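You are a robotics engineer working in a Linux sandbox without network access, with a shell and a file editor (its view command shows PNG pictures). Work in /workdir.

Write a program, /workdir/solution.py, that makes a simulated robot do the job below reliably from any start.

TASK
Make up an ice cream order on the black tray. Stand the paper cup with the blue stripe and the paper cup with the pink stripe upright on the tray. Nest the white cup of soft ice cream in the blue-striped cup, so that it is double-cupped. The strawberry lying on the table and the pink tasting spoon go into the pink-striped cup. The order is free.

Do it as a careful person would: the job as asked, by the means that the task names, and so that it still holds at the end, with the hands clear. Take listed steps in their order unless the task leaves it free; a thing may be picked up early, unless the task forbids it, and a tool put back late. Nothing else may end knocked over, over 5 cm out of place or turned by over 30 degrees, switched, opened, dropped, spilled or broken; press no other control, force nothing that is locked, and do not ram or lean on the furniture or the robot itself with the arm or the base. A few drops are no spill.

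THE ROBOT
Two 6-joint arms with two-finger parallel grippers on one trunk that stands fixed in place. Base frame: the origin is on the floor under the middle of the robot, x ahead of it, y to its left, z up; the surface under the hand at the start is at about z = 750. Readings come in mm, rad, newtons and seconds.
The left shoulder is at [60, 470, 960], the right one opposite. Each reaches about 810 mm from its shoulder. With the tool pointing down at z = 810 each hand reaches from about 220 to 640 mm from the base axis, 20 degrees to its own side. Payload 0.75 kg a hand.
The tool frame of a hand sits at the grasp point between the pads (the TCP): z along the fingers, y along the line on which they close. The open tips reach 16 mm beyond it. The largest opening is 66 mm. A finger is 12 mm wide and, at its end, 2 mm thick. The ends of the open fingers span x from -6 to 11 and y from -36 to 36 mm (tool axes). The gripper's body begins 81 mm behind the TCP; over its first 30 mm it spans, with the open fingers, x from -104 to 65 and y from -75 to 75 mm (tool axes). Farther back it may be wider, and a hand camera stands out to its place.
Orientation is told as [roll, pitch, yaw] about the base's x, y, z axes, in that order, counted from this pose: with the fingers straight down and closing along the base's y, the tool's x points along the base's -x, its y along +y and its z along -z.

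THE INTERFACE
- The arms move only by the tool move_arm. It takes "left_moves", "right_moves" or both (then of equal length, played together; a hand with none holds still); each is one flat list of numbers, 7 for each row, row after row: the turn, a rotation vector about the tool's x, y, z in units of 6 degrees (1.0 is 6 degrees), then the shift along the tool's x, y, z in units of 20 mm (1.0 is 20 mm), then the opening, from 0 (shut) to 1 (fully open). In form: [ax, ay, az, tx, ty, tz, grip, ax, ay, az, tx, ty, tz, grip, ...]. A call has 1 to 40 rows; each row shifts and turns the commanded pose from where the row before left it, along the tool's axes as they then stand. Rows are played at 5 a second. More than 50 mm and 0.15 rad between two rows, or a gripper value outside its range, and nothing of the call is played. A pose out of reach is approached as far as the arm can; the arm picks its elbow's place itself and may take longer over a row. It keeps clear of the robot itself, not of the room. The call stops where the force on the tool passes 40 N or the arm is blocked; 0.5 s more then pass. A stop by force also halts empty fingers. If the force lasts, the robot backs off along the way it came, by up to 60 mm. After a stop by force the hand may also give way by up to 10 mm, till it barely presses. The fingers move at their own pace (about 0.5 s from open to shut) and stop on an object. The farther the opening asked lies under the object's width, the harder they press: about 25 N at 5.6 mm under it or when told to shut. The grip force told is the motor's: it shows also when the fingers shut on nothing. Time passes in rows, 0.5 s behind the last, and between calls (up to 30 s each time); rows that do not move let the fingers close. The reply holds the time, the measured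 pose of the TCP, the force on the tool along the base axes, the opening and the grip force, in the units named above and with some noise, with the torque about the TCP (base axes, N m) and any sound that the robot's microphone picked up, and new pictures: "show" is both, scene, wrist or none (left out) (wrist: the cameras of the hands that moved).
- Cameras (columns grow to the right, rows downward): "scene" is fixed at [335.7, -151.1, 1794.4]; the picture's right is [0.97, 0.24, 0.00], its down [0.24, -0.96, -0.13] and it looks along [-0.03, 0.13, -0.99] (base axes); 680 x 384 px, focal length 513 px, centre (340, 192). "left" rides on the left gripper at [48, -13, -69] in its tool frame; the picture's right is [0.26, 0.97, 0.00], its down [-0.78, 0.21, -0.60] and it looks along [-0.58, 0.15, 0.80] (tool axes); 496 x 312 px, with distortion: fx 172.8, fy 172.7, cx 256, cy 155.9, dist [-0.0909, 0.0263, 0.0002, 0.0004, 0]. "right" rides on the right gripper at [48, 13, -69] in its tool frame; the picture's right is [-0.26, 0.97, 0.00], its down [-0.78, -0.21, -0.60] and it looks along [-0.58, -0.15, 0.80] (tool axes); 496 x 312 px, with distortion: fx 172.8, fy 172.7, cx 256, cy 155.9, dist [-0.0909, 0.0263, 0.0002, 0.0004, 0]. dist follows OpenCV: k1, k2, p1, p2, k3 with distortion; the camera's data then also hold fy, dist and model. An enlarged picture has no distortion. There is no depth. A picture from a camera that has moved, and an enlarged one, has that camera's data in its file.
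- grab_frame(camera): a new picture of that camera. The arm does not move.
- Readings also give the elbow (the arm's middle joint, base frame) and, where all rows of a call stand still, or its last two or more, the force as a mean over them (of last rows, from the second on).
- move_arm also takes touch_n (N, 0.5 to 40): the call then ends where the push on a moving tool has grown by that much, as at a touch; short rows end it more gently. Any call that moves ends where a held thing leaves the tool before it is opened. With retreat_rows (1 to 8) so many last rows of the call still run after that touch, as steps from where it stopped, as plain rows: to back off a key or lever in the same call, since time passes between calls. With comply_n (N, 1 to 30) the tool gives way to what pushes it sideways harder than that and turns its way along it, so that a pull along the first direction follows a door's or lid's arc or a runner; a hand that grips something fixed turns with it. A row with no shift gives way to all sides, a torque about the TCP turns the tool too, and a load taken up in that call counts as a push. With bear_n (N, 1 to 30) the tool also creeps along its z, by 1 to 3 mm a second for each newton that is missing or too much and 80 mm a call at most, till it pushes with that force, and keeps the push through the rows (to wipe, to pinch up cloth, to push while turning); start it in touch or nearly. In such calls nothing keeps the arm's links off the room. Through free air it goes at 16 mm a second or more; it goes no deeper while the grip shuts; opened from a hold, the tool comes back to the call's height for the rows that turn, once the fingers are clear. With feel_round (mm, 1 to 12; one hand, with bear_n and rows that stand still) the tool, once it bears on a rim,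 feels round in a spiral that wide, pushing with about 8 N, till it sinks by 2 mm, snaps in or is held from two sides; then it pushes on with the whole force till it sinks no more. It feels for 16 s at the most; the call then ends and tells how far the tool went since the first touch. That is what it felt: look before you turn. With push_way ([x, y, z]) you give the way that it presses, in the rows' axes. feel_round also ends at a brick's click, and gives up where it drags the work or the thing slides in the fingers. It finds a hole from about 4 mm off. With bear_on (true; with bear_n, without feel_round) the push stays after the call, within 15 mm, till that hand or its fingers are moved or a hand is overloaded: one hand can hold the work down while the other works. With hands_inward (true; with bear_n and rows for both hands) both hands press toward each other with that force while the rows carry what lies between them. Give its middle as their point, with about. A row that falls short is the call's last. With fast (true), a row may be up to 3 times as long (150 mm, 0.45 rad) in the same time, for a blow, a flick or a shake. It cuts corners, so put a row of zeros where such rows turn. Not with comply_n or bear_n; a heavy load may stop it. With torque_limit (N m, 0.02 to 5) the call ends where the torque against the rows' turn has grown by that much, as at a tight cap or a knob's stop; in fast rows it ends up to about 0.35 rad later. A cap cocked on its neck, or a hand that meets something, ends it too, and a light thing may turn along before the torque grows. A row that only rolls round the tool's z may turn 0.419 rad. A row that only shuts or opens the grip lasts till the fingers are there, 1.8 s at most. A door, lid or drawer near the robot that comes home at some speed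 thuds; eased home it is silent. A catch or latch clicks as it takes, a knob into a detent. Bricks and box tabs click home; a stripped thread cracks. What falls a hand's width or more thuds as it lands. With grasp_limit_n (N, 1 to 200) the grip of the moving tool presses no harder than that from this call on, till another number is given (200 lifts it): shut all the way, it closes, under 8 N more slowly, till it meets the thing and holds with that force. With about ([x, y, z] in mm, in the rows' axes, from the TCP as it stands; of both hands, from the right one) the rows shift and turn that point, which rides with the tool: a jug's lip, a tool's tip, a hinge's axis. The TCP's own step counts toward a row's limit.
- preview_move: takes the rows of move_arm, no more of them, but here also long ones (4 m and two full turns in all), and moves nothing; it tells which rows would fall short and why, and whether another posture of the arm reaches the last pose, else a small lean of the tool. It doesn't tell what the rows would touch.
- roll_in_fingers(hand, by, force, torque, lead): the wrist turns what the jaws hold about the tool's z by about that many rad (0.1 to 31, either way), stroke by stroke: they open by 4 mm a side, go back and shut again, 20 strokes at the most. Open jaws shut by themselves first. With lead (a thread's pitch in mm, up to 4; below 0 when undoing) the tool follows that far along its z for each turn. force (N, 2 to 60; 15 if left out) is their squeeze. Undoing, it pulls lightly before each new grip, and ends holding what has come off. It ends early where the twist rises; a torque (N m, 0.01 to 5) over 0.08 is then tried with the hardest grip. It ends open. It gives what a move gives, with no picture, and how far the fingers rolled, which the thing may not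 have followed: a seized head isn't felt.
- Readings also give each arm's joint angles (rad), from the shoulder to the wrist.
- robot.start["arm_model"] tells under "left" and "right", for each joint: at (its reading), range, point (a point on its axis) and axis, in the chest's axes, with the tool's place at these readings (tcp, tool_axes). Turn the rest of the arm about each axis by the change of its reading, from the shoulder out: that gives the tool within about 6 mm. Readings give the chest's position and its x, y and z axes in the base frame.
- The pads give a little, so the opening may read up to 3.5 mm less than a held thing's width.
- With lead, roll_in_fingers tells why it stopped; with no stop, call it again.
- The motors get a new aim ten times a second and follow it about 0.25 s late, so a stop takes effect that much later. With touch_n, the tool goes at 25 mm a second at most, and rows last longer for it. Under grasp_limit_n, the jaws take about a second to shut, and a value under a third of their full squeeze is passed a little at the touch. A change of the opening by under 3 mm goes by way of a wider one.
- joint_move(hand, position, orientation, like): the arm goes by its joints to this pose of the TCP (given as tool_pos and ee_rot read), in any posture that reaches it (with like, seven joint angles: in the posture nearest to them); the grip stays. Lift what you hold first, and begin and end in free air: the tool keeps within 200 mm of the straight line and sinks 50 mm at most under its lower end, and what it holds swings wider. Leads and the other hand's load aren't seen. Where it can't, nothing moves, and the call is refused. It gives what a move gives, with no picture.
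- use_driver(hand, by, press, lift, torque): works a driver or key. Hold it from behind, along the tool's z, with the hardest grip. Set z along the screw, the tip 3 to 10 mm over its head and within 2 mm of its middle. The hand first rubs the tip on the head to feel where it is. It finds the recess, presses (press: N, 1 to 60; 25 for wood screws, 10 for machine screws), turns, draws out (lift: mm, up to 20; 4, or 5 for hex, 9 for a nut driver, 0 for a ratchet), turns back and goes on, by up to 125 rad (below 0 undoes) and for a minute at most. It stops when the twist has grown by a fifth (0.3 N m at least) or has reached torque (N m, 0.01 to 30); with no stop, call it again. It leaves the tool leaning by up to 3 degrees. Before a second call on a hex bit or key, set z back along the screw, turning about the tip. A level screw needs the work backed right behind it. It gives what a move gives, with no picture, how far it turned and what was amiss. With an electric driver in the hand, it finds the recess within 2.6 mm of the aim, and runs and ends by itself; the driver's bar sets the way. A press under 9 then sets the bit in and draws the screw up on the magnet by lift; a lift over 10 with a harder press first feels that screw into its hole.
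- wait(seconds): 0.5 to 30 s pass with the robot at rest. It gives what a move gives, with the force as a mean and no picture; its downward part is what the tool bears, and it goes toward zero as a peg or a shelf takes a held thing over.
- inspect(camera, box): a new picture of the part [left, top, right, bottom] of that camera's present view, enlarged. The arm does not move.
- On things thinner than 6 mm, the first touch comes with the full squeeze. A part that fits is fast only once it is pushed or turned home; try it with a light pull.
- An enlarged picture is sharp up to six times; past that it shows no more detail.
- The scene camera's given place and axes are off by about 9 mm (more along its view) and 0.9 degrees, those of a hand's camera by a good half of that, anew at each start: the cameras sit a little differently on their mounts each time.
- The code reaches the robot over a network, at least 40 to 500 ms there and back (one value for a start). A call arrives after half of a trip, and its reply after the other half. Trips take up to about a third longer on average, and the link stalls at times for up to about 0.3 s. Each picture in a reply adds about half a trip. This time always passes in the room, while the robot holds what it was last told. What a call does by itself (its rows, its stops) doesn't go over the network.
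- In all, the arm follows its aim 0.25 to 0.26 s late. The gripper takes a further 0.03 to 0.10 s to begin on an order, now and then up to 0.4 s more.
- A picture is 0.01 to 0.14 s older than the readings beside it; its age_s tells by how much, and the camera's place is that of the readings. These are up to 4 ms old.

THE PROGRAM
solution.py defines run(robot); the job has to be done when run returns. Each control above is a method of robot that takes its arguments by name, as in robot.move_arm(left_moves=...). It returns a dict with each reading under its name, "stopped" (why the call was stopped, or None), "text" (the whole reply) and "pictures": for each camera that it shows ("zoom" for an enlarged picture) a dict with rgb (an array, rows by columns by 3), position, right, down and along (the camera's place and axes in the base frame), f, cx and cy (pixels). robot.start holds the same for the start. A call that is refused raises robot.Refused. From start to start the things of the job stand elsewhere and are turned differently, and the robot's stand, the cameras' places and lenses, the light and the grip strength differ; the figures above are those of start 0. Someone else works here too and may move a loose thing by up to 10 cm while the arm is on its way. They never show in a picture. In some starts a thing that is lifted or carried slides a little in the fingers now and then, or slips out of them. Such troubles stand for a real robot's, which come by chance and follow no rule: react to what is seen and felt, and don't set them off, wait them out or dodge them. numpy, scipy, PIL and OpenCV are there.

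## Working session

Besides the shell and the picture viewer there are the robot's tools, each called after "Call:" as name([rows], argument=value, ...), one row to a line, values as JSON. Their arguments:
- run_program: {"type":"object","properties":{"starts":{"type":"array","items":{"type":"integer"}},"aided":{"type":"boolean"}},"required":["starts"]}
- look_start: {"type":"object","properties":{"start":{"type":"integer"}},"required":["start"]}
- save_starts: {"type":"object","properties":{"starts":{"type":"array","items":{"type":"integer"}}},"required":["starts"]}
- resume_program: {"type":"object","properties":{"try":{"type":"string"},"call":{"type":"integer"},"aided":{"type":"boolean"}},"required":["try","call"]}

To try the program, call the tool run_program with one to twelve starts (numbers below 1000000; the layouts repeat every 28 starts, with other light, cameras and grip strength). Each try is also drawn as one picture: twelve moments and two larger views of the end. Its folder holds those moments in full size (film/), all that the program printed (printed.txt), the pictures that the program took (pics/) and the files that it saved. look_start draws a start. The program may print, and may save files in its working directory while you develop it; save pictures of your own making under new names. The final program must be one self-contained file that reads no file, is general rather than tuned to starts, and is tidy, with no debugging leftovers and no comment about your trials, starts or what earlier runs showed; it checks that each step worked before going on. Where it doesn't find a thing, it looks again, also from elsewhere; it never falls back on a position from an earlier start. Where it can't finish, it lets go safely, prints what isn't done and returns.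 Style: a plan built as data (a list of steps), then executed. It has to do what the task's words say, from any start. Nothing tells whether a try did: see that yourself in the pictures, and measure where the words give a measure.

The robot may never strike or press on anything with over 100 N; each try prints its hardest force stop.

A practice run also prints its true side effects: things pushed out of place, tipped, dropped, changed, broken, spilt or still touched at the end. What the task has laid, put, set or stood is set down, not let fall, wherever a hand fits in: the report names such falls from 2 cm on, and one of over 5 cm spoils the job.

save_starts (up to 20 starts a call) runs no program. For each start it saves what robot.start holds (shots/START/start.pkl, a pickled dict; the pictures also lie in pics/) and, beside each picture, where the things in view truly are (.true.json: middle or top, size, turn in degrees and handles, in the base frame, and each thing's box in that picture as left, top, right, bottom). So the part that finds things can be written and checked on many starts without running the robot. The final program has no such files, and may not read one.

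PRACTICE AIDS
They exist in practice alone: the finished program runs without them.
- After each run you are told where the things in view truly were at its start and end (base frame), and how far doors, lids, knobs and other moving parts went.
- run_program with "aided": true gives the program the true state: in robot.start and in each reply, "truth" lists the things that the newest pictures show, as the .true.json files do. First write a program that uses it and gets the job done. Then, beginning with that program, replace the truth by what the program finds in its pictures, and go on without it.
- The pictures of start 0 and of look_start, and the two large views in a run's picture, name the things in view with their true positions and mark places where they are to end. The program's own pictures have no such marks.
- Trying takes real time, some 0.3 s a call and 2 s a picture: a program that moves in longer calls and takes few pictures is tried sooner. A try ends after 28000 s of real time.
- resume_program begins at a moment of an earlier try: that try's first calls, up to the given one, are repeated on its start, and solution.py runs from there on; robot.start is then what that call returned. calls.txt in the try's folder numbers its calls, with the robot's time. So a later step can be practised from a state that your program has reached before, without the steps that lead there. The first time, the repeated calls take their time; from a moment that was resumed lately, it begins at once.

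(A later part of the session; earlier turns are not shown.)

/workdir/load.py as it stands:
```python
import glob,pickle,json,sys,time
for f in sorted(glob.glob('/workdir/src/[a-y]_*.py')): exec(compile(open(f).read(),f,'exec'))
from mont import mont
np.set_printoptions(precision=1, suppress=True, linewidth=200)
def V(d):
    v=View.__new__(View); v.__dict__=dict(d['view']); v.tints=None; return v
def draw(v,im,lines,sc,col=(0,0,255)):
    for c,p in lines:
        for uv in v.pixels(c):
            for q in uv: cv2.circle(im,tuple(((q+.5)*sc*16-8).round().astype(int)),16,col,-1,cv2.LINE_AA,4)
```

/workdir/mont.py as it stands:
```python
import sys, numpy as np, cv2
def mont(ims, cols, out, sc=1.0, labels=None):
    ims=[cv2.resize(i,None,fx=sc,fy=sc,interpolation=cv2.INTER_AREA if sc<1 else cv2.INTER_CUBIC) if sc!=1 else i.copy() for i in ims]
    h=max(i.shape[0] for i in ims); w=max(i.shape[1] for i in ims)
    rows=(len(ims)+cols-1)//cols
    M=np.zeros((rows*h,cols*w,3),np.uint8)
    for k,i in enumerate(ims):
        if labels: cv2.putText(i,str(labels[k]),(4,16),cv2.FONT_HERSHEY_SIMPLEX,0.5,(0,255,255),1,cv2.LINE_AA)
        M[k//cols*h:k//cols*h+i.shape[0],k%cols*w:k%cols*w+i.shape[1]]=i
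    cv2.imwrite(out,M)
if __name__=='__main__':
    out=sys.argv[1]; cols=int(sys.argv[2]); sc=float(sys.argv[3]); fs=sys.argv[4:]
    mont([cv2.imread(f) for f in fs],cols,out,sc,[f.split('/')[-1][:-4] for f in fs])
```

```bash
cd /workdir && for r in 005 006 007 008 009 010; do echo == $r; cat runs/${r}_*/printed.txt | cut -c1-220 | head -60; done
```

```text
== 005
left to [ 300.  500. 1050.] first [-3.9 -2.8 -0.2] then [-3.9 -2.8 -0.2] calls 1 F [13.4, 2.2, 3.7] lead [[-3, -20, -9, -8, -11, -4], [2, 9, 11, 8, 5, 5]]
right to [ 380. -250.  950.] first [-1.4 -0.3 -0.9] then [-1.4 -0.3 -0.9] calls 1 F [3.1, 1.4, 6.5] lead [[-2, -25, -9, -8, -6, -3], [2, 9, 6, 8, 4, 5]]
right mount [ 46.4  10.9 -75.1] 0.984375
right look: corr [10.4 -2.8  0.8] 2.44 offs [-0.2 -0.  -0.3 -0.9 -0.1  2.3] [ 6.4  0.  -0.5] (np.int64(584), 624)
right to [ 389.7 -254.   918.9] first [-0.4  1.9  1.4] then [-0.9 -0.2 -0.1] calls 5 F [-10.3, -8.2, -2.3] lead [[-2, -25, -9, -8, -6, 2], [2, 9, 7, 8, 4, 5]]
right to [ 388.9 -254.2  913.8] first [-0.8  2.2  0.8] then [-0.2 -0.3 -0.4] calls 5 F [-1.1, -1.1, -6.5] lead [[-2, -25, -9, -8, -4, 2], [2, 9, 8, 8, 4, 5]]
right to [ 388.7 -254.4  918.4] first [ 0.6  0.5 -0.3] then [ 0.6  0.5 -0.3] calls 1 F [-2.5, -0.6, -9.0] lead [[-2, -25, -9, -8, -4, 2], [2, 9, 8, 8, 6, 5]]
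right to [ 389.3 -254.   948.1] first [ 0.5 -0.1  0.6] then [ 0.5 -0.1  0.6] calls 1 F [-2.9, -0.6, -9.4] lead [[-2, -25, -9, -8, -4, 2], [2, 9, 8, 8, 7, 5]]
right to [ 394.7 -254.   948.8] first [ 0.4 -1.7  0.9] then [0.4 0.2 0.1] calls 4 F [14.7, 8.9, 1.5] lead [[-2, -25, -9, -8, -4, 2], [2, 9, 8, 8, 7, 5]]
right to [ 390.1 -253.8  948.9] first [ 2.1 -1.1  1.9] then [ 0.7 -0.3  0.4] calls 5 F [9.2, 7.4, 1.4] lead [[-2, -26, -9, -8, -4, 2], [2, 9, 11, 8, 7, 5]]
right to [ 390.8 -249.   949.3] first [ 0.5 -0.5  0.7] then [0.  0.3 0.3] calls 2 F [12.6, 8.8, 2.4] lead [[-2, -26, -7, -8, -4, 2], [3, 9, 11, 8, 7, 7]]
right to [ 390.9 -253.7  949.6] first [-0.3 -0.4  0.4] then [-0.3 -0.4  0.4] calls 1 F [14.6, 10.2, 1.5] lead [[-1, -25, -7, -8, -4, 4], [3, 9, 10, 8, 7, 7]]
right to [ 420.5 -254.1  950. ] first [-1.7  0.1 -0.2] then [0.2 0.1 0.4] calls 2 F [-14.3, -8.1, -6.0] lead [[-1, -25, -9, -8, -4, 5], [3, 10, 10, 8, 8, 7]]
right to [ 420.7 -254.   947.4] first [ 0.  -1.  -0.4] then [ 0.9 -0.3 -0.2] calls 3 F [-1.9, -1.5, -8.8] lead [[-1, -25, -9, -8, -4, 5], [3, 10, 10, 8, 8, 7]]
right to [ 391.6 -254.3  947.2] first [-0.  -0.9  0.6] then [-0.9  0.   0.2] calls 4 F [-13.6, -7.2, -2.7] lead [[-1, -25, -9, -8, -4, 5], [4, 10, 10, 8, 8, 8]]
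right mount [ 46.4  11.2 -74.9] 0.984375
right look: corr [-0.   0.1  0.1] 0.14 offs [-0.2  0.  -0.3 -0.8 -0.1  2.2] [ 6.8  0.  -0.3] (np.int64(586), 621)
right to [ 420. -100. 1000.] first [-0.1  1.   2.1] then [-1.3  0.  -0.8] calls 3 F [10.0, 5.0, -4.6] lead [[-1, -25, -8, -8, -4, 0], [3, 11, 10, 4, 8, 8]]
sil (array([ 418.7, -100. ,  999.2]), array([[-0., -1., -0.],
       [-0., -0.,  1.],
       [-1.,  0., -0.]]))
right to [ 420. -100. 1000.] first [ 0.6 -0.4  0. ] then [ 0.6 -0.4  0. ] calls 1 F [7.0, 2.8, -5.9] lead [[-1, -25, -8, -8, -4, 0], [3, 11, 10, 4, 8, 5]]
sil (array([ 420.4, -100.5,  999.9]), array([[-1.,  0.,  0.],
       [ 0.,  0.,  1.],
       [ 0.,  1., -0.]]))
right to [ 338.6 -367.6  952.2] first [-2.1  2.8  1. ] then [-2.7 -0.  -1. ] calls 2 F [-0.2, -0.2, -6.9] lead [[-2, -25, -8, -13, -7, 5], [3, 11, 7, 4, 8, 5]]
right to [ 338.6 -367.6  862.2] first [-0.1  4.   0.4] then [-0.3 -0.1  0.6] calls 3 F [-2.4, 1.1, -8.0] lead [[-2, -25, -8, -13, -11, 9], [3, 6, 6, -1, 8, 5]]
right look: no stripes (np.int64(84), 150, array([0.2, 0.1, 0.2]), np.float64(0.86))
right to [ 340.3 -357.7  792.2] first [-0.2  4.1  1.4] then [-0.3  2.   2. ] calls 7 F [-7.5, 2.3, 8.3] lead [[-2, -25, -7, -13, -15, 4], [-2, 5, 6, -5, 8, 5]]
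right look: corr [-0.4  2.3  0.4] 1.02 offs [ 0.3  0.1  0.1 -0.7 -0.4  3. ] [9.6 0.  1.6] (np.int64(119), 120)
wall 123.36048412322998
== 006
clock: 1.8
left_tool_pos: [304.3, 499.1, 1044.1]
left_ee_rot: [-0.004, 0.016, -0.005]
left_contact_force: [13.5, 1.8, 3.3]
left_ft_torque: [-0.07, -0.46, 0.04]
left_opening: 65.9
left_gripper_force: 0.1
left_joint angles: [-0.12, -0.361, 0.0, 1.991, 0.002, 1.527, -0.126]
left_elbow: [11.9, 464.0, 1264.4]
right_tool_pos: [276.1, -89.2, 1054.8]
right_ee_rot: [-0.012, 0.007, 0.0]
right_contact_force: [-4.3, -7.4, -5.5]
right_ft_torque: [0.34, -0.14, 0.04]
right_opening: 66.1
right_gripper_force: 0.1
right_joint angles: [1.054, 0.286, 0.0, 1.206, 0.0, 1.663, 1.054]
right_elbow: [131.8, -348.1, 123
right to [ 380. -300.  950.] first [-2.1 -1.5 -3.1] then [2.2 1.8 0.2] calls 2 F [-12.6, -8.1, -4.5] op 66.1 lead [[-2, -28, -18, -3, -1, -5], [2, 4, 4, 3, 4, 2]]
right mount [ 46.5  11.  -74.8] 0.984375
right look: corr [10.9 -2.6 -0.1] 2.39 offs [-0.2  0.2 -0.2 -0.8 -0.2  2.3] [7.6 0.  0.1] (np.int64(512), 539)
every row is in reach
right to [ 240. -162.  900.] first [ 0.5 -0.6 -2.5] then [ 0.5 -0.6 -2.5] calls 1 F [-5.8, -11.9, 0.1] op 66.1 lead [[-2, -28, -18, -3, -1, -5], [4, 0, 4, 1, 4, 3]]
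right mount [ 46.4  11.3 -74.6] 1.0
right look: corr [ 0.3 -0.6  2.1] 0.29 offs [-0.3 -0.1 -0.2 -0.5  0.1  2.1] [8.7 0.  0.8] (np.int64(383), 407)
  cup fit [ 302.  -111.5  752.3] [12.   0.5  2.3] 0.8
right to [ 323.  -374.   932.5] first [1.8 0.5 1.1] then [1.8 0.5 1.1] calls 1 F [-10.8, 3.6, 1.0] op 66.1 lead [[-8, -28, -14, -3, -1, -9], [4, 3, 4, 5, 8, 3]]
right to [ 326.4 -364.6  872.5] first [1.  1.3 1.3] then [ 0.1  0.6 -0.7] calls 2 F [4.2, -0.9, 5.8] op 66.1 lead [[-8, -28, -14, -3, -2, -12], [1, 4, 8, 8, 8, 3]]
right look: corr [-2.3  1.8 -2. ] 1.17 offs [ 0.3  0.1  0.3 -0.8 -0.6  2.7] [10.7  0.   2.4] (np.int64(112), 148)
  cup fit [ 370.4 -290.8  752.2] [ 7.4  5.8 -0.1] 0.18
right to [ 349.2 -349.   819.7] first [1.  0.4 0.7] then [-0.4  0.2  0. ] calls 4 F [8.9, -2.8, -12.4] op 66.1 lead [[-8, -28, -12, -3, -3, -12], [0, 4, 8, 9, 8, 3]]
right look: corr [ 1.1  0.9 -0.2] 0.6 offs [ 0.3  0.1 -0.1 -0.9  0.   3.1] [ 9.8  0.  -0. ] (np.int64(91), 104)
  cup fit [ 368.  -313.4  751.2] [ -2.3 -22.6  -1. ] 0.12
right to [ 361.5 -315.1  819.7] first [ 0.7 -0.8 -0.7] then [-0.4  0.6 -0.1] calls 3 F [10.5, -0.9, -12.0] op 66.1 lead [[-8, -28, -12, -3, -3, -12], [2, 4, 8, 6, 8, 5]]
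   truth small white ice cream cup [337.0, -364.0, 803.0] tilt 0 yaw -70.0 [749.0, 857.0] tcp [ 361.1 -314.5  819.6] op 66.1 0.1
clock: 36.9
left_tool_pos: [300.3, 499.9, 1045.0]
left_ee_rot: [-0.004, 0.015, -0.002]
left_contact_force: [3.8, 0.4, -0.4]
left_mean force: [4.05, 0.25, -0.25]
left_ft_torque: [-0.02, -0.03, 0.02]
left_opening: 65.9
left_gripper_force: 0.0
left_joint angles: [-0.126, -0.374, 0.0, 2.0, 0.002, 1.532, -0.127]
left_elbow: [4.9, 463.9, 1259.9]
right_tool_pos: [353.1, -316.3, 820.8]
right_ee_rot: [-0.082, -0.958, 1.304]
right_contact_force: [5.4, -0.1, -0.7]
right_mean force: [6.96, 0.29, -5.05]
right_ft_torque: [-0.01, -0.05, -0.05]
right_opening: 44.4
right_gripper_force: 10.2
right_joint angles: [0.005, 0.332, 0.0, 2.538, 1.744, 0.887, -2.871]
right_elbow: [211.5, -467.8, 1224.8]
right joints 
   truth small white ice cream cup [333.0, -363.0, 803.0] tilt 0 yaw -70.0 [749.0, 858.0] tcp [ 360.2 -314.6  820.1] op 44.4 10.2
right to [ 361.5 -315.1  909.7] first [-0.7 -1.2 -1.5] then [-0.3 -1.   0.2] calls 2 F [-0.8, -3.6, -10.5] op 44.4 lead [[-8, -30, -12, 0, -3, -12], [2, 4, 8, 6, 7, 4]]
   truth small white ice cream cup [335.0, -365.0, 893.0] tilt 1 yaw -70.0 [838.0, 947.0] tcp [ 361.2 -316.2  909.9] op 44.4 10.7
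right look: no stripes None
   truth small white ice cream cup [337.0, -364.0, 896.0] tilt 1 yaw -70.0 [841.0, 951.0] tcp [ 363.9 -316.   912.9] op 44.4 11.0
right to [ 293.1 -135.9  909.7] first [-0.  -2.1 -3.9] then [ 0.  -0.8 -0.5] calls 5 F [11.6, 8.5, -9.0] op 44.4 lead [[-8, -30, -15, 0, -5, -7], [4, 0, 8, 3, 7, 4]]
== 007
clock: 1.8
left_tool_pos: [303.7, 499.4, 1044.3]
left_ee_rot: [-0.004, 0.016, -0.005]
left_contact_force: [13.5, 1.8, 3.3]
left_ft_torque: [-0.07, -0.46, 0.04]
left_opening: 65.9
left_gripper_force: 0.1
left_joint angles: [-0.122, -0.363, 0.0, 1.991, 0.002, 1.529, -0.127]
left_elbow: [11.9, 464.0, 1264.4]
right_tool_pos: [276.1, -89.2, 1054.8]
right_ee_rot: [-0.012, 0.007, 0.0]
right_contact_force: [-4.3, -7.4, -5.5]
right_ft_torque: [0.34, -0.14, 0.04]
right_opening: 66.1
right_gripper_force: 0.1
right_joint angles: [1.054, 0.286, 0.0, 1.206, 0.0, 1.663, 1.054]
right_elbow: [131.8, -348.1, 12
right to [ 380. -300.  950.] first [-2.3 -1.1 -2.5] then [ 1.5  1.3 -0.4] calls 2 F [-14.5, -6.2, -3.6] op 66.1 lead [[-2, -28, -18, -3, -3, -5], [2, 4, 4, 3, 4, 2]]
right mount [ 46.6  11.2 -74.6] 0.984375
right look: corr [11.1 -2.5  0.1] 2.34 offs [-0.2  0.2 -0.2 -0.6 -0.1  2.3] [8.3 0.  0.1] (np.int64(522), 543)
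right to [ 250. -152.  910.] first [ 1.3  0.3 -1.8] then [ 1.3  0.3 -1.8] calls 1 F [-6.3, -12.4, -0.9] op 66.1 lead [[-2, -28, -16, -3, -3, -5], [3, 0, 4, 4, 4, -1]]
right mount [ 46.6  11.  -74.5] 1.0
right look: corr [-0.1 -0.4  1.4] 0.12 offs [-0.2  0.  -0.2 -0.6  0.2  2.3] [8.8 0.  0.6] (np.int64(373), 397)
blue [ 302.  -111.4  749. ] 0.8171180064337464
right to [ 316.4 -371.3  932.5] first [ 2.6 -0.1  2.4] then [ 1.6 -0.8  0.9] calls 2 F [4.3, 1.0, 5.5] op 66.1 lead [[-5, -28, -11, -3, -3, -8], [3, 2, 4, 6, 5, -1]]
right to [ 320.6 -362.2  877.5] first [ 0.8 -0.6  0.5] then [ 0.8 -0.6  0.5] calls 1 F [3.5, -3.1, 6.9] op 66.1 lead [[-5, -28, -11, -3, -4, -7], [4, 2, 5, 8, 5, -1]]
right look: corr [-1.4  1.5 -2.6] 1.02 offs [ 0.3  0.1  0.1 -0.8 -0.5  2.9] [10.9  0.   1.2] (np.int64(135), 157)
white [ 363.  -296.4  750.4] 1.0617821497713016
    tcp [ 319.  -361.2  874.7] op 66.1 0.1 F [3.6, -3.2, 6.4] [('small', [351.0, -297.0, 804.0], 0, -80.0)]
right to [ 332.6 -361.6  877.9] first [-0.2  0.1 -0.7] then [-0.2  0.1 -0.7] calls 1 F [-11.2, 0.8, 3.9] op 66.1 lead [[-5, -28, -11, -3, -4, -7], [4, 0, 5, 8, 5, -1]]
right look: corr [-0.2  0.1 -0.3] 0.11 offs [ 0.3  0.1  0.1 -0.9 -0.4  2.9] [10.7  0.   0.6] (np.int64(132), 152)
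white [ 362.8 -296.   750.3] 1.0601996169533998
    tcp [ 332.9 -361.4  877. ] op 66.1 0.0 F [-8.8, 1.0, 4.6] [('small', [351.0, -297.0, 804.0], 0, -80.0)]
right to [ 338.7 -347.6  817.8] first [-0.  0. -0.] then [-0.  0. -0.] calls 1 F [-8.1, -0.1, 7.7] op 66.1 lead [[-5, -28, -11, -3, -4, -2], [3, 1, 5, 6, 5, -1]]
right to [ 349.3 -325.   817.8] first [ 0.8 -0.6 -1.4] then [ 0.2  0.1 -0. ] calls 6 F [-9.9, 2.6, 7.3] op 66.1 lead [[-5, -28, -9, -3, -5, -2], [5, -3, 5, 8, 5, -1]]
    tcp [ 349.5 -324.9  817.8] op 66.1 0.0 F [-9.9, 2.6, 7.3] [('small', [351.0, -297.0, 804.0], 0, -80.0)]
right to [ 351.8 -319.6  817.8] first [-1.1 -0.2 -1.7] then [-0.  -0.6 -0.4] calls 2 F [-5.3, 2.1, -5.1] op 66.1 lead [[-5, -28, -9, -3, -2, -2], [4, -3, 5, 6, 5, -1]]
    tcp [ 351.8 -320.1  817.4] op 66.1 0.1 F [-5.3, 2.1, -5.1] [('small', [351.0, -297.0, 804.0], 0, -80.0)]
   closed tcp [ 352.2 -320.2  817.7] op 59.5 11.1 F [-6.0, 1.1, -1.0] [('small', [352.0, -296.0, 804.0], 0, -82.0)]
wall 71.51485204696655
Traceback (most recent call last):
  File "solution.py", line 582, in run
    try: _run(robot)
         ~~~~^^^^^^^
  File "solution.py", line 556, in run
    x.go(A,tip(w,-14,15-90),R,8,2); tr(A,'white'); x.look(A)
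    ~~~~^^^^^^^^^^^^^^^^^^^^^^^^^^
  File "solution.py", line 524, in go
    p=np.array(p,float); n=len(s.robot.log); a.line(p,R,step,learn); e=a.pose[0]-p; a.settle(p,R,tol,tries)
                                             ~~~~~~^^^^^^^^^^^^^^^^
  File "solution.py", line 337, in line
    self.follow(path, learn)
    ~~~~~~~~~~~^^^^^^^^^^^^^
  File "solution.py", line 321, in follow
    self.play(commands)
    ~~~~~~~~~^^^^^^^^^^
== 008
right to [ 338.7 -347.6  810.8] first [-0.8 -0.1 -0.1] then [-0.8 -0.1 -0.1] calls 1 F [-8.1, -0.1, 8.0] op 66.1 lead [[-5, -28, -12, -3, -4, -2], [4, 2, 5, 6, 6, 2]]
right to [ 353.5 -315.9  810.8] first [ 0.5 -0.2 -0.7] then [ 0.5 -0.2 -0.7] calls 1 F [-10.6, -1.7, 7.6] op 66.1 lead [[-5, -28, -12, -3, -1, -2], [2, 2, 5, 3, 6, 5]]
    tcp [ 354.1 -316.1  810.1] op 66.1 0.0 F [-10.6, -1.7, 7.6] [('small', [351.0, -297.0, 804.0], 0, -80.0)]
right to [ 355.6 -311.4  810.8] first [ 1.  -0.8 -2. ] then [-0.3  0.  -0.8] calls 3 F [9.5, 1.4, -12.8] op 66.1 lead [[-5, -28, -12, -3, -1, -2], [4, 2, 5, 3, 6, 2]]
    tcp [ 355.4 -311.3  810. ] op 66.1 0.1 F [9.5, 1.4, -12.8] [('small', [351.0, -297.0, 804.0], 0, -82.0)]
right to [ 357.8 -306.8  810.8] first [ 0.3 -0.1  1.4] then [ 0.8  0.3 -0.2] calls 3 F [6.2, -1.4, 3.1] op 66.1 lead [[-5, -28, -12, -3, -1, -2], [4, 2, 5, -1, 6, 2]]
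    tcp [ 358.6 -306.5  810.7] op 66.1 0.0 F [6.2, -1.4, 3.1] [('small', [352.0, -297.0, 804.0], 0, -82.0)]
   closed tcp [ 357.5 -306.4  810.4] op 63.4 5.7 F [3.9, 1.6, 6.3] [('small', [351.0, -296.0, 804.0], 0, -82.0)]
   closed tcp [ 357.4 -306.4  810.4] op 62.6 10.7 F [4.1, -0.5, 2.9] [('small', [351.0, -296.0, 804.0], 0, -82.0)]
right to [ 357.8 -306.8  815.8] first [-1.7  0.1 -1.6] then [-1.9  0.2 -1.4] calls 2 F [5.3, 0.8, -13.1] op 62.6 lead [[-5, -29, -12, 1, -1, -2], [4, 2, 5, -1, 6, 1]]
   5 tcp [ 355.9 -306.6  814.5] op 62.6 10.6 F [5.3, 0.8, -13.1] [('small', [349.0, -297.0, 808.0], 0, -82.0)]
right to [ 357.8 -306.8  820.8] first [-1.  -0.6 -1.2] then [-1.  -0.6 -1.2] calls 1 F [7.4, 0.3, -14.8] op 62.6 lead [[-5, -31, -12, 3, -1, -2], [4, 2, 5, -1, 6, 1]]
   10 tcp [ 356.8 -307.4  819.6] op 62.6 10.2 F [7.4, 0.3, -14.8] [('small', [350.0, -297.0, 813.0], 0, -82.0)]
right to [ 357.8 -306.8  830.8] first [ 0.2 -1.1 -0. ] then [ 0.2 -1.1 -0. ] calls 1 F [11.1, -0.7, -14.3] op 62.6 lead [[-5, -31, -12, 4, 0, -2], [4, 2, 5, -1, 6, -1]]
   20 tcp [ 358.  -307.9  830.8] op 62.6 10.4 F [11.1, -0.7, -14.3] [('small', [352.0, -298.0, 824.0], 0, -83.0)]
right to [ 357.8 -306.8  850.8] first [-1.1  0.2 -1. ] then [-1.1  0.2 -1. ] calls 1 F [7.9, -0.7, -13.5] op 62.6 lead [[-5, -32, -12, 4, 0, -2], [4, 2, 5, -1, 6, -1]]
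   40 tcp [ 356.7 -306.7  849.8] op 62.6 10.4 F [7.9, -0.7, -13.5] [('small', [350.0, -297.0, 843.0], 0, -82.0)]
right to [ 357.8 -306.8  900.8] first [-1.1  0.9  1.1] then [-1.1  0.9  1.1] calls 1 F [-1.3, -3.0, -12.7] op 62.5 lead [[-5, -29, -14, 1, 1, -2], [4, 2, 5, -1, 6, 0]]
   90 tcp [ 356.7 -306.   901.9] op 62.5 10.8 F [-1.3, -3.0, -12.7] [('small', [350.0, -296.0, 895.0], 0, -82.0)]
    tcp [ 358.3 -306.1  904.1] op 62.5 10.6 F [3.7, 0.3, -9.3] [('small', [352.0, -296.0, 897.0], 1, -82.0)]
right to [ 297.  -122.   900.8] first [-2.2 -0.1 -3.6] then [-0.3 -0.6  0. ] calls 6 F [7.6, 5.8, -7.2] op 62.5 lead [[-5, -29, -16, 1, -1, 0], [3, -2, 5, 2, 6, 0]]
    tcp [ 296.6 -122.6  900.9] op 62.5 10.6 F [7.6, 5.8, -7.2] [('blue ', [290.0, -112.0, 786.0], 0, -124.0), ('small', [291.0, -113.0, 894.0], 0, -82.0)]
right to [ 297.  -122.   870.8] first [-2.5 -1.1 -2. ] then [-0.2 -2.2 -3.3] calls 2 F [-9.7, -8.1, -0.2] op 62.5 lead [[-5, -29, -16, 1, -1, 0], [3, -2, 5, 2, 6, 0]]
   60 tcp [ 296.7 -124.2  867.6] op 62.5 10.5 F [-9.7, -8.1, -0.2] [('blue ', [290.0, -112.0, 786.0], 0, -124.0), ('small', [291.0, -115.0, 861.0], 1, -82.0)]
right to [ 297.  -122.   855.8] first [ 1.8 -1.4 -1.1] then [-0.5  0.5 -1.2] calls 2 F [3.4, 3.0, 3.5] op 62.5 lead [[-5, -29, -16, 1, -1, 0], [3, -2, 5, 2, 6, 0]]
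< truncated lines 181-215 >
...: [-4.3, -7.4, -5.5]
right_ft_torque: [0.34, -0.14, 0.04]
right_opening: 66.1
right_gripper_force: 0.1
right_joint angles: [1.054, 0.286, 0.0, 1.206, 0.0, 1.663, 1.054]
right_elbow: [131.8, -348.1, 123
   spoon [(array([331.6,  76.1, 753. ]), 259, np.float64(0.22))]
left mount [ 48.4  -9.7 -68.9] 1.0
left look: corr [10.8 -2.   2.6] 1.53 offs [-0.2 -0.  -0.2  0.3 -0.9 -1.2] [6.4 0.  0.2] (np.int64(371), 377)
left to [337.9 110.1 839. ] first [-0.9 -0.2 -1.6] then [-0.9 -0.2 -1.6] calls 1 F [2.6, -1.9, 5.9] op 65.9 lead [[-2, -28, -12, -3, -6, -1], [3, -1, 3, 4, 4, 2]]
left mount [ 48.4  -9.8 -68.8] 1.0
left look: corr [-0.5 -0.4  0.4] 0.28 offs [-0.3 -0.  -0.3  0.6 -0.6 -1.4] [ 6.2  0.  -0.2] (np.int64(304), 317)
   spoon [(array([332.4,  72.7, 753. ]), 260, np.float64(0.19))]
    tcp [336.3 109.6 836.4] op 65.9 0.0 F [2.3, -1.5, 7.3] [('tasti', [321.0, 75.0, 752.0], 0, -100.0), ('tasti', [571.0, 403.0, 752.0], 0, -89.0), ('tasti', [607.0, 395.0, 752.0], 0, -85.0)]
left to [338.4 106.7 791. ] first [-1.9  2.2 -0.5] then [-0.1 -0.7 -1.7] calls 4 F [3.5, -3.1, -5.4] op 29.9 lead [[-2, -28, -12, -3, -8, -3], [3, 1, 3, 5, 4, 2]]
left look: corr [-0.2  0.1  0.3] 0.09 offs [-0.3 -0.1 -0.3  0.4 -0.6 -1.3] [ 5.8  0.  -0.2] (np.int64(155), 166)
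   spoon [(array([332.3,  72.9, 753. ]), 260, np.float64(0.23))]
left to [338.4 106.7 767. ] first [-0.2 -0.7  2.5] then [ 0.3 -0.7  2.3] calls 2 F [-2.7, 7.2, 19.2] op 31.2 lead [[-2, -28, -12, -3, -8, -3], [3, 1, 3, 5, 4, 2]]
   closed tcp [338.4 104.3 769.6] op 8.1 17.5 F [-4.1, 4.6, 14.8] [('tasti', [322.0, 74.0, 753.0], 0, -100.0), ('tasti', [571.0, 403.0, 752.0], 0, -89.0), ('tasti', [607.0, 395.0, 752.0], 0, -85.0)]
left to [338.4 106.7 776. ] first [-1.8  1.6 -6.2] then [-1.8  1.6 -6.2] calls 1 F [4.1, -5.1, -9.6] op 8.0 lead [[-2, -28, -12, 0, -8, -3], [3, 1, 3, 5, 3, -1]]
   up tcp [336.6 108.3 769.8] op 8.0 17.1 F [4.1, -5.1, -9.6] [('tasti', [320.0, 79.0, 753.0], 1, -100.0), ('tasti', [571.0, 403.0, 752.0], 0, -89.0), ('tasti', [607.0, 395.0, 752.0], 0, -85.0)]
left to [338.4 106.7 966. ] first [ 0.1 -0.7 -6.4] then [ 0.1 -0.7 -6.4] calls 1 F [-0.3, -0.7, -9.5] op 7.7 lead [[-2, -33, -13, -1, -8, -3], [3, 1, 3, 5, 6, 3]]
   up tcp [338.5 106.  959.5] op 7.7 16.4 F [-0.3, -0.7, -9.5] [('tasti', [323.0, 79.0, 942.0], 1, -100.0), ('tasti', [571.0, 403.0, 752.0], 0, -89.0), ('tasti', [607.0, 395.0, 752.0], 0, -85.0)]
left look: corr [ 1.1 -0.3 -0.4] 0.06 offs [-0.2 -0.  -0.2  0.5 -0.8 -1.4] [6.9 0.  0.4] (np.int64(334), 335)
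cup [431.1 246.3 750. ]
left look: corr [ 0.  -1.9  0.8] 0.31 offs [ 0.  -0.1 -0.4  0.2 -0.9 -1. ] [ 6.7  0.  -0.5] (np.int64(537), 545)
    tcp [410.1 255.6 961.2] op 7.8 16.1 F [11.9, -8.8, -0.3] [('tasti', [402.0, 255.0, 929.0], 66, 151.0), ('tasti', [571.0, 403.0, 752.0], 0, -89.0), ('tasti', [607.0, 395.0, 752.0], 0, -85.0)]
[(array([502.3, 154. , 749.6]), np.float64(0.22070249603241726)), (array([332.8, 263.3, 750.4]), np.float64(0.1807960389658813)), (array([453.8, 263.7, 749.8]), np.float64(0.1762568831097336))]
left to [515.7 146.2 930.5] first [-2.9  0.6 -2.4] then [-0.5  1.4 -3.4] calls 3 F [10.1, -8.4, 0.5] op 7.8 lead [[-4, -32, -18, 2, -5, -8], [1, 2, 0, 5, 7, -2]]
left look: corr [-0.3  0.  -0.1] 0.01 offs [ 0.  -0.1 -0.4  0.2 -0.9 -0.9] [ 6.4  0.  -0.6] (np.int64(494), 503)
    tcp [514.4 148.2 926.3] op 7.8 16.3 F [9.9, -8.9, 0.8] [('tasti', [505.0, 147.0, 894.0], 65, 153.0), ('tasti', [571.0, 403.0, 752.0], 0, -89.0), ('tasti', [607.0, 395.0, 752.0], 0, -85.0)]
left to [510.5 149.2 885.5] first [-0.8  0.2 -2.4] then [-1.2 -0.4 -3. ] calls 2 F [-4.1, 3.5, -3.4] op 7.8 lead [[-4, -32, -18, 4, -5, -8], [1, 1, -1, 5, 7, -6]]
    tcp [509.3 148.8 882.5] op 7.8 15.8 F [-4.1, 3.5, -3.4] [('pink ', [420.0, 245.0, 786.0], 0, 86.0), ('tasti', [500.0, 148.0, 850.0], 65, 151.0), ('tasti', [571.0, 403.0, 752.0], 0, -89.0), ('tasti', [607.0, 395.0, 75
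left to [508.8 150.2 848.5] first [-0.4 -1.1 -1.4] then [ 0.2  1.3 -3.3] calls 2 F [7.7, -7.6, -3.0] op 7.8 lead [[-4, -32, -18, -1, -10, -8], [1, -2, 3, 5, 7, -1]]
left look: corr [-1.  -0.   0.2] 0.13 offs [ 0.  -0.  -0.2  0.3 -1.1 -1. ] [6.3 0.  0.5] (np.int64(347), 354)
    tcp [507.8 151.6 845.2] op 7.8 16.3 F [6.6, -6.7, -1.6] [('pink ', [420.0, 245.0, 786.0], 0, 86.0), ('tasti', [499.0, 150.0, 813.0], 65, 152.0), ('tasti', [571.0, 403.0, 752.0], 0, -89.0), ('tasti', [607.0, 395.0, 75
   open tcp [506.6 152.  844.5] op 21.4 0.0 F [-4.5, 3.5, -1.1] [('pink ', [420.0, 245.0, 786.0], 0, 86.0), ('tasti', [537.0, 130.0, 752.0], 0, 152.0), ('tasti', [571.0, 403.0, 752.0], 0, -89.0), ('tasti', [607.0, 395.0,
left to [480.9 166.3 886.8] first [-1.1  1.9 -5.7] then [-1.1  1.9 -5.7] calls 1 F [12.1, -9.7, -8.3] op 21.4 lead [[-4, -37, -18, -1, -10, -3], [1, -2, 5, 0, 2, -1]]
    tcp [479.9 168.1 881.1] op 21.4 0.2 F [12.1, -9.7, -8.3] [('pink ', [420.0, 245.0, 786.0], 0, 86.0), ('tasti', [537.0, 130.0, 752.0], 0, 152.0), ('tasti', [571.0, 403.0, 752.0], 0, -89.0), ('tasti', [607.0, 395.0, 75
left look: corr [ 0.3 -0.2 -0.3] 0.02 offs [ 0.1 -0.  -0.2  0.3 -1.1 -1. ] [6.7 0.  0.2] (np.int64(528), 553)
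left to [479.9 168.2 940.8] first [-0.1 -0.1 -0.8] then [-0.1 -0.1 -0.8] calls 1 F [0.5, 0.1, -9.7] op 66.0 lead [[-4, -38, -16, -1, -10, -6], [1, -2, 5, 3, -1, -1]]
   strawberry [(array([517.1, 216.3, 765. ]), 240, np.float64(0.35))]
left to [518.4 218.6 851.4] first [-0.2  0.7 -1.5] then [-0.2  0.7 -1.5] calls 1 F [4.2, -1.3, 5.9] op 66.0 lead [[-3, -38, -17, -1, -9, -6], [1, -4, 4, 3, 4, 2]]
left look: corr [-0.9  0.3 -0.7] 0.08 offs [-0.1  0.2 -0.6  0.4 -1.  -1.2] [4.3 0.  0.4] (np.int64(353), 377)
   strawberry [(array([521.8, 215.4, 765. ]), 0, np.float64(0.35))]
    tcp [517.3 219.6 848.4] op 66.0 0.0 F [3.2, -1.2, 5.7] [('straw', [509.0, 219.0, 765.0], 0, -117.0)]
wall 162.24731063842773
Traceback (most recent call last):
== 010
left to [366.7 279.3 930.9] first [-0.2 -0.3  2.8] then [-0.2 -0.3  2.8] calls 1 F [12.5, -6.7, -2.4] op 7.9 lead [[-4, -32, -18, -6, -5, -3], [2, -2, 3, 2, 2, 5]]
left to [442.9 235.3 930.9] first [-0.2  0.3  2.7] then [ 0.3  0.  -0.3] calls 2 F [-12.5, 6.0, -0.4] op 7.9 lead [[-4, -32, -22, -6, -5, -8], [2, 2, 3, 7, 7, 5]]
    tcp [443.2 235.3 930.6] op 7.9 17.5 F [-12.5, 6.0, -0.4] [('tasti', [433.0, 235.0, 896.0], 64, 151.0)]
left to [437.7 238.3 885.9] first [-0.6  0.5 -1.2] then [-0.6  0.5 -1.2] calls 1 F [1.3, -2.6, 6.6] op 7.9 lead [[-4, -32, -22, -11, -8, -8], [2, 1, 4, 7, 7, 10]]
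    tcp [437.1 238.7 884.7] op 7.9 17.3 F [1.3, -2.6, 6.6] [('pink ', [420.0, 245.0, 786.0], 0, 86.0), ('tasti', [426.0, 238.0, 850.0], 64, 151.0)]
left to [436.  239.3 848.9] first [-0.3 -1.5  0.4] then [-1.6  1.2 -2.2] calls 2 F [1.9, 0.7, 3.4] op 7.9 lead [[-4, -32, -22, -16, -8, -8], [2, 1, 7, 7, 10, 15]]
    tcp [434.1 240.8 846.3] op 7.9 17.8 F [1.5, 0.4, 3.7] [('pink ', [420.0, 245.0, 786.0], 0, 86.0), ('tasti', [422.0, 241.0, 811.0], 64, 151.0)]
   open tcp [433.9 240.4 846.2] op 21.5 0.0 F [1.7, -0.5, -0.3] [('pink ', [420.0, 245.0, 786.0], 0, 86.0), ('tasti', [429.0, 238.0, 797.0], 56, 151.0)]
left to [408.1 255.3 887.2] first [-6.2  3.7 -4.5] then [-6.2  3.7 -4.5] calls 1 F [6.6, -0.1, -7.0] op 21.5 lead [[-4, -29, -22, -16, -8, -13], [2, 1, 2, 12, 6, 15]]
    tcp [401.9 259.  882.7] op 21.5 0.1 F [6.6, -0.1, -7.0] [('pink ', [420.0, 245.0, 786.0], 0, 86.0), ('tasti', [429.0, 238.0, 797.0], 56, 151.0)]
left to [402.  259.4 942.9] first [ 1.8 -0.1  2.2] then [ 1.8 -0.1  2.2] calls 1 F [0.0, -1.8, -10.4] op 66.0 lead [[-4, -29, -19, -16, -8, -8], [2, 1, 2, 7, 6, 15]]
left to [519.8 213.7 806.4] first [ 1.6  4.3 -2.7] then [-0.4  1.4 -3. ] calls 4 F [-2.5, 0.1, -6.8] op 50.2 lead [[-4, -29, -18, -16, -4, -4], [2, -1, -1, 6, 4, 10]]
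left to [519.8 213.7 775.4] first [ 0.3  2.9 -0.8] then [ 0.6 -0.6 -1.7] calls 3 F [10.0, -5.3, -1.2] op 50.2 lead [[-4, -29, -18, -16, -7, -4], [2, -1, -1, 6, 4, 10]]
    tcp [520.4 213.1 773.7] op 50.2 0.0 F [10.0, -5.3, -1.2] [('straw', [509.0, 219.0, 765.0], 0, -117.0)]
   closed tcp [520.5 213.1 773.9] op 32.0 3.6 F [-0.6, 0.3, -0.1] [('straw', [510.0, 219.0, 765.0], 0, -117.0)]
left to [519.8 213.7 791.4] first [ -1.1   5.3 -11.9] then [ -1.1   5.3 -11.9] calls 1 F [-1.5, 1.5, -9.1] op 32.0 lead [[-4, -34, -18, -16, -7, -4], [2, -1, -1, 6, 4, 10]]
   up tcp [518.7 219.  779.5] op 32.0 4.3 F [-1.5, 1.5, -9.1] [('straw', [508.0, 225.0, 771.0], 2, -117.0)]
left to [519.8 213.7 931.4] first [-0.4  0.  -6.6] then [-0.4  0.  -6.6] calls 1 F [0.7, -0.1, -8.9] op 32.0 lead [[-4, -39, -21, -16, -7, -4], [2, -1, -1, 5, 7, 10]]
   up tcp [519.4 213.7 924.8] op 32.0 3.7 F [0.7, -0.1, -8.9] [('straw', [510.0, 219.0, 916.0], 0, -117.0)]
    tcp [427.7 242.9 917.1] op 32.0 3.9 F [8.2, -4.2, -4.1] [('pink ', [419.0, 245.0, 786.0], 0, 86.0), ('straw', [412.0, 246.0, 908.0], 0, -30.0), ('tasti', [427.0, 238.0, 797.0], 56, 149.0)]
left to [428.3 243.7 866.4] first [-0.6 -0.8  0.1] then [-1.   0.4 -1.6] calls 4 F [-11.0, 5.9, -1.2] op 32.0 lead [[-4, -42, -21, -16, -7, -4], [2, -1, 1, 5, 7, 8]]
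    tcp [427.7 244.2 865.1] op 32.0 4.0 F [-11.2, 7.0, -1.4] [('pink ', [419.0, 245.0, 786.0], 0, 86.0), ('straw', [411.0, 248.0, 856.0], 0, -30.0), ('tasti', [427.0, 238.0, 797.0], 56, 149.0)]
left to [428.3 243.7 836.4] first [0.5 0.9 0.6] then [ 0.2 -0.2 -1.2] calls 3 F [-14.8, 9.4, 2.0] op 32.0 lead [[-4, -42, -21, -16, -6, -4], [2, 0, 0, 5, 7, 8]]
    tcp [428.5 243.5 835.2] op 32.0 4.1 F [-14.8, 9.4, 2.0] [('pink ', [419.0, 245.0, 786.0], 0, 86.0), ('straw', [412.0, 247.0, 826.0], 0, -30.0), ('tasti', [427.0, 238.0, 797.0], 56, 149.0)]
left to [428.3 243.7 824.4] first [-1.4 -1.  -1.4] then [ 0.1  1.5 -2.4] calls 2 F [-14.1, 8.0, 1.2] op 32.0 lead [[-4, -42, -21, -16, -2, -4], [2, 0, -3, 5, 7, 8]]
    tcp [428.4 245.2 822. ] op 32.0 3.9 F [-14.1, 8.0, 1.2] [('pink ', [419.0, 245.0, 786.0], 0, 86.0), ('straw', [412.0, 249.0, 813.0], 1, -30.0), ('tasti', [427.0, 238.0, 797.0], 55, 149.0)]
   open tcp [428.5 245.4 822.2] op 37.5 0.0 F [-3.4, 1.9, -1.2] [('pink ', [419.0, 245.0, 786.0], 0, 85.0), ('straw', [412.0, 249.0, 807.0], 7, -22.0), ('tasti', [428.0, 237.0, 798.0], 57, 150.0)]
left to [428.3 243.7 896.4] first [1.6 0.2 1.2] then [1.6 0.2 1.2] calls 1 F [-0.8, 1.3, -10.3] op 37.5 lead [[-4, -41, -19, -16, -2, -4], [2, 0, -3, 5, 8, 8]]
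   open tcp [430.  243.5 898.1] op 66.0 0.1 F [-3.1, 0.9, -1.1] [('pink ', [419.0, 245.0, 786.0], 0, 85.0), ('straw', [412.0, 249.0, 806.0], 7, -22.0), ('tasti', [428.0, 236.0, 798.0], 58, 149.0)]
left to [385.6 279.8 802.9] first [ 2.3 -0.9  1.4] then [ 0.4  0.2 -0.6] calls 2 F [1.2, -1.5, 4.7] op 66.0 lead [[-2, -37, -19, -16, -6, -2], [3, 0, 1, 4, 6, 8]]
    tcp [386.  280.  802.3] op 66.0 0.0 F [1.2, -1.5, 4.7] [('pink ', [419.0, 245.0, 786.0], 0, 85.0), ('straw', [412.0, 249.0, 806.0], 7, -22.0), ('tasti', [428.0, 236.0, 798.0], 58, 149.0)]
left to [426.2 245.7 802.9] first [ 1.6 -0.6  1.4] then [ 0.1  0.6 -0.5] calls 2 F [-0.8, -1.6, 1.3] op 66.0 lead [[-2, -37, -17, -11, -6, -2], [3, 0, 1, 4, 6, 3]]
    tcp [426.3 246.4 802.5] op 66.0 0.1 F [-0.8, -1.6, 1.3] [('pink ', [419.0, 245.0, 786.0], 0, 85.0), ('straw', [412.0, 249.0, 806.0], 7, -22.0), ('tasti', [428.0, 236.0, 798.0], 58, 149.0)]
   closed tcp [424.1 246.3 801.2] op 52.9 4.0 F [0.1, -0.1, 2.5] [('pink ', [417.0, 244.0, 786.0], 0, 85.0), ('straw', [407.0, 247.0, 776.0], 61, -37.0), ('tasti', [428.0, 226.0, 803.0], 71, 152.0)]
left to [426.2 245.7 812.9] first [ 0.1 -1.4 -0.1] then [ 0.1 -1.4 -0.1] calls 1 F [2.8, 0.6, -4.5] op 51.4 lead [[-2, -38, -17, -6, -6, -2], [3, 0, 1, 4, 6, -1]]
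   10 tcp [426.3 244.4 812.9] op 51.4 3.3 F [2.8, 0.6, -4.5] [('pink ', [420.0, 241.0, 798.0], 1, 84.0), ('straw', [410.0, 244.0, 789.0], 61, -36.0), ('tasti', [431.0, 223.0, 816.0], 71, 151.0)]
left to [426.2 245.7 832.9] first [ 0.5 -1.8  1.3] then [ 0.5 -1.8  1.3] calls 1 F [0.8, -2.5, -6.3] op 51.4 lead [[-2, -37, -17, -11, -6, -2], [3, 0, 1, 4, 4, 4]]
   30 tcp [426.7 244.  834.2] op 51.4 3.6 F [0.8, -2.5, -6.3] [('pink ', [420.0, 241.0, 820.0], 1, 84.0), ('straw', [411.0, 244.0, 810.0], 61, -35.0), ('tasti', [432.0, 223.0, 838.0], 72, 153.0)]
left to [426.2 245.7 892.9] first [-0.2  0.5  0.1] then [-0.2  0.5  0.1] calls 1 F [-0.8, -0.8, -11.5] op 51.4 lead [[-2, -37, -18, -16, -6, -2], [3, 0, 1, 4, 4, 9]]
   90 tcp [426.  246.2 893. ] op 51.4 4.3 F [-0.8, -0.8, -11.5] [('pink ', [420.0, 242.0, 879.0], 1, 84.0), ('straw', [411.0, 245.0, 869.0], 61, -36.0), ('tasti', [432.0, 225.0, 897.0], 72, 152.0)]
left to [518.7 -27.3 896.9] first [ 0.3  2.6 -4.5] then [-0.8 -2.   0.6] calls 2 F [-19.3, 22.9, -1.6] op 47.9 lead [[-2, -37, -23, -12, -6, -2], [4, 1, 1, 4, 9, 8]]
    tcp [517.9 -29.2 897.5] op 47.9 5.1 F [-19.3, 22.9, -1.6] [('pink ', [513.0, -34.0, 891.0], 2, 89.0), ('straw', [502.0, -31.0, 882.0], 57, -29.0), ('tasti', [527.0, -50.0, 908.0], 69, 157.0)]
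left to [518.7 -27.3 826.9] first [-0.3  1.4 -4.4] then [-1.5  1.5 -8. ] calls 2 F [9.9, -12.9, -2.4] op 47.9 lead [[-2, -37, -23, -12, -6, -2], [4, 1, 1, 4, 9, 8]]
   20 tcp [517.2 -25.7 818.9] op 47.9 4.8 F [9.9, -12.9, -2.4] [('pink ', [511.0, -30.0, 812.0], 2, 89.0), ('straw', [501.0, -28.0, 803.0], 56, -29.0), ('tasti', [526.0, -47.0, 830.0], 69, 158.0)]
left to [518.7 -27.3 814.9] first [ 0.7 -0.8 -2.1] then [ 0.5 -0.3 -3.1] calls 2 F [11.0, -12.7, -1.4] op 47.9 lead [[-2, -37, -23, -12, -6, -2], [4, 1, 1, 4, 9, 8]]
   8 tcp [519.2 -27.5 811.8] op 47.9 4.9 F [11.0, -12.7, -1.4] [('pink ', [514.0, -32.0, 805.0], 2, 89.0), ('straw', [503.0, -30.0, 796.0], 57, -29.0), ('tasti', [528.0, -49.0, 822.0], 69, 157.0)]
left to [518.7 -27.3 810.9] first [ 0.2  0.6 -0.8] then [-0.2  1.  -2.3] calls 2 F [5.8, -7.8, -0.4] op 47.9 lead [[-2, -37, -23, -12, -6, -2], [4, 1, 1, 4, 9, 8]]
   4 tcp [518.5 -26.3 808.6] op 47.9 5.2 F [5.8, -7.8, -0.4] [('pink ', [513.0, -31.0, 802.0], 2, 89.0), ('straw', [502.0, -28.0, 793.0], 56, -29.0), ('tasti', [527.0, -47.0, 819.0], 69, 157.0)]
left to [518.7 -27.3 807.9] first [-0.1  0.6  0.4] then [-0.1  0.6  0.4] calls 1 F [-2.3, 1.8, 4.3] op 47.9 lead [[-2, -37, -23, -12, -6, -2], [4, 1, 1, 4, 9, 8]]
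   1 tcp [518.6 -26.7 808.3] op 47.9 5.1 F [-2.3, 1.8, 4.3] [('pink ', [513.0, -31.0, 802.0], 2, 89.0), ('straw', [503.0, -29.0, 793.0], 57, -29.0), ('tasti', [527.0, -48.0, 819.0], 69, 157.0)]
   open tcp [518.9 -26.5 808.3] op 66.2 0.1 F [1.6, -1.7, -0.6] [('pink ', [513.0, -34.0, 800.0], 5, 93.0), ('straw', [502.0, -35.0, 790.0], 61, -44.0), ('tasti', [528.0, -52.0, 818.0], 70, 152.0)]
left to [478.1   6.8 806.9] first [-2.1  1.5 -8.7] then [-2.1  1.5 -8.7] calls 1 F [15.0, -17.6, -7.9] op 66.2 lead [[-2, -42, -23, -12, -6, -2], [3, 1, 0, 4, 9, 11]]
    tcp [476.    8.3 798.2] op 66.2 0.2 F [15.0, -17.6, -7.9] [('pink ', [516.0, -39.0, 796.0], 22, 82.0), ('straw', [508.0, -36.0, 784.0], 59, -68.0), ('tasti', [529.0, -65.0, 809.0], 65, 109.0)]
wall 245.47735595703125
```

```bash
cd /workdir && cat > solution.py <<'E'
import numpy as np, cv2
def run(robot):
    def show(r,tag):
        t=[x for x in r.get('truth',[]) if 'pink str' in x['name']]
        print(tag,r['clock'],r['left_tool_pos'],'op',r['left_opening'],'sq',r['left_gripper_force'],[l for l in r['text'].split('\n') if 'heard' in l or 'stopped' in l],[(x['centre'],x['size'],x['tilt']) for x in t])
    s=robot.grab_frame(camera='scene')['pictures']['scene']
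    p=np.array([495,199,810.])-s['position']; u=s['cx']+s['f']*p@s['right']/(p@s['along']); v=s['cy']+s['f']*p@s['down']/(p@s['along'])
    box=[int(u-56),int(v-32),int(u+57),int(v+32)]
    for w in (66,62,58,54,50,46,42,38,34,66):
        r=robot.move_arm(left_moves=[0,0,0,0,0,0,w/66]*5,show='wrist' if w in(66,58,50,42) else 'none'); show(r,w)
        if w in(66,58,50,42): robot.inspect(camera='scene',box=box)
E
```

```text
(no output)
```

Call:
resume_program(try="013_start119", call=22, aided=true)

```text
start 119: the program ran to its end; ended at 103 s after 16 calls; force stops 0; side effects: paper cup broken; picture: runs/014_start119/film.png
truly, at the start (base frame, mm): blue striped paper cup middle [273.0, -148.0, 786.0], turned -89.0 degrees; serving tray middle [626.0, -100.0, 758.0], turned -90.0 degrees; small white ice cream cup middle [384.0, -116.0, 804.0], turned -75.0 degrees; pink striped paper cup middle [495.0, 199.0, 786.0], turned -133.0 degrees; strawberry middle [663.0, 150.0, 765.0], turned 78.0 degrees; tasting spoon middle [351.0, 2.0, 752.0], turned -84.0 degrees; marker pen middle [550.0, -320.0, 759.0], turned -85.0 degrees
truly, at the end (base frame, mm): blue striped paper cup middle [273.0, -148.0, 786.0], turned -89.0 degrees; serving tray middle [626.0, -100.0, 758.0], turned -90.0 degrees; small white ice cream cup middle [384.0, -116.0, 804.0], turned -75.0 degrees; pink striped paper cup middle [496.0, 198.0, 786.0], turned -133.0 degrees; strawberry middle [663.0, 150.0, 765.0], turned 78.0 degrees; tasting spoon middle [351.0, 2.0, 752.0], turned -84.0 degrees; tasting spoon middle [671.0, 403.0, 752.0], turned -89.0 degrees; tasting spoon middle [707.0, 395.0, 752.0], turned -85.0 degrees; sundae bowl middle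 [340.0, -670.0, 773.0], turned -90.0 degrees; paper cup middle [555.0, 540.0, 786.0], turned -40.0 degrees; green striped paper cup middle [665.0, 540.0, 786.0], turned 160.0 degrees; sundae bowl middle [340.0, -805.0, 773.0], turned -90.0 degrees; marker pen middle [550.0, -320.0, 759.0], turned -85.0 degrees; kitchen scale tare button middle [514.0, -745.0, 769.0], slid to -0.0 (shut 0.0, open 2.0)
truly, parts that move: kitchen scale tare button slides from 0 (shut) to 2 (open) mm: -0 at the start, -0 to -0 on the way, -0 at the end
66 82.6 [500.0, 205.3, 806.2] op 65.8 sq 0.0 [] [([495.0, 199.0, 786.0], [69.0, 67.0, 71.0], 0)]
62 85.2 [500.6, 204.8, 807.4] op 62.3 sq 0.4 [] [([496.0, 199.0, 786.0], [69.0, 67.0, 71.0], 0)]
58 86.8 [500.8, 204.7, 807.9] op 60.7 sq 0.1 ['stopped in row 3 (left hand): the held thing left the tool; the commanded pose is now the measured one'] [([495.0, 199.0, 786.0], [69.0, 67.0, 71.0], 0)]
54 88.9 [500.7, 204.6, 808.1] op 57.4 sq 0.8 ['stopped in row 3 (left hand): the held thing left the tool; the commanded pose is now the measured one'] [([496.0, 199.0, 786.0], [69.0, 67.0, 71.0], 0)]
50 90.8 [500.8, 204.5, 808.5] op 51.2 sq 3.6 ['heard: crack', 'stopped in row 5 (left hand): the held thing left the tool; the commanded pose is now the measured one'] [([496.0, 198.0, 786.0], [69.0, 67.0, 71.0], 0)]
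46 93.7 [500.7, 204.6, 808.5] op 45.9 sq 1.2 ['stopped in row 5 (left hand): the held thing left the tool; the commanded pose is now the measured one'] [([496.0, 198.0, 786.0], [69.0, 67.0, 71.0], 0)]
42 95.5 [500.7, 204.5, 808.7] op 42.3 sq 1.5 ['stopped in row 5 (left hand): the held thing left the tool; the commanded pose is now the measured one'] [([496.0, 198.0, 786.0], [69.0, 67.0, 71.0], 0)]
38 98.3 [500.5, 204.7, 808.7] op 38.5 sq 1.3 ['stopped in row 5 (left hand): the held thing left the tool; the commanded pose is now the measured one'] [([496.0, 198.0, 786.0], [69.0, 67.0, 71.0], 0)]
34 100.2 [500.7, 204.7, 808.9] op 35.0 sq 6.4 [] [([496.0, 198.0, 786.0], [69.0, 67.0, 71.0], 0)]
66 102.3 [500.6, 204.7, 808.8] op 65.9 sq 0.1 [] [([496.0, 198.0, 786.0], [69.0, 67.0, 71.0], 0)]
```

```bash
cd /workdir && ls runs/014_start119/pics | grep png; python3 - <<'E'
from load import *
fs=sorted(glob.glob('runs/014_start119/pics/*.png'))
z=[f for f in fs if 'zoom' in f]; l=[f for f in fs if 'left' in f][-4:]
ims=[cv2.resize(cv2.imread(f),(496,312)) for f in z+l]
mont(ims,4,'t.png',1,[f[-14:] for f in z+l])
E
```

```text
031_scene.png
032_left.png
033_zoom.png
035_left.png
037_zoom.png
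039_left.png
040_zoom.png
043_left.png
044_zoom.png
048_left.png
049_zoom.png
```

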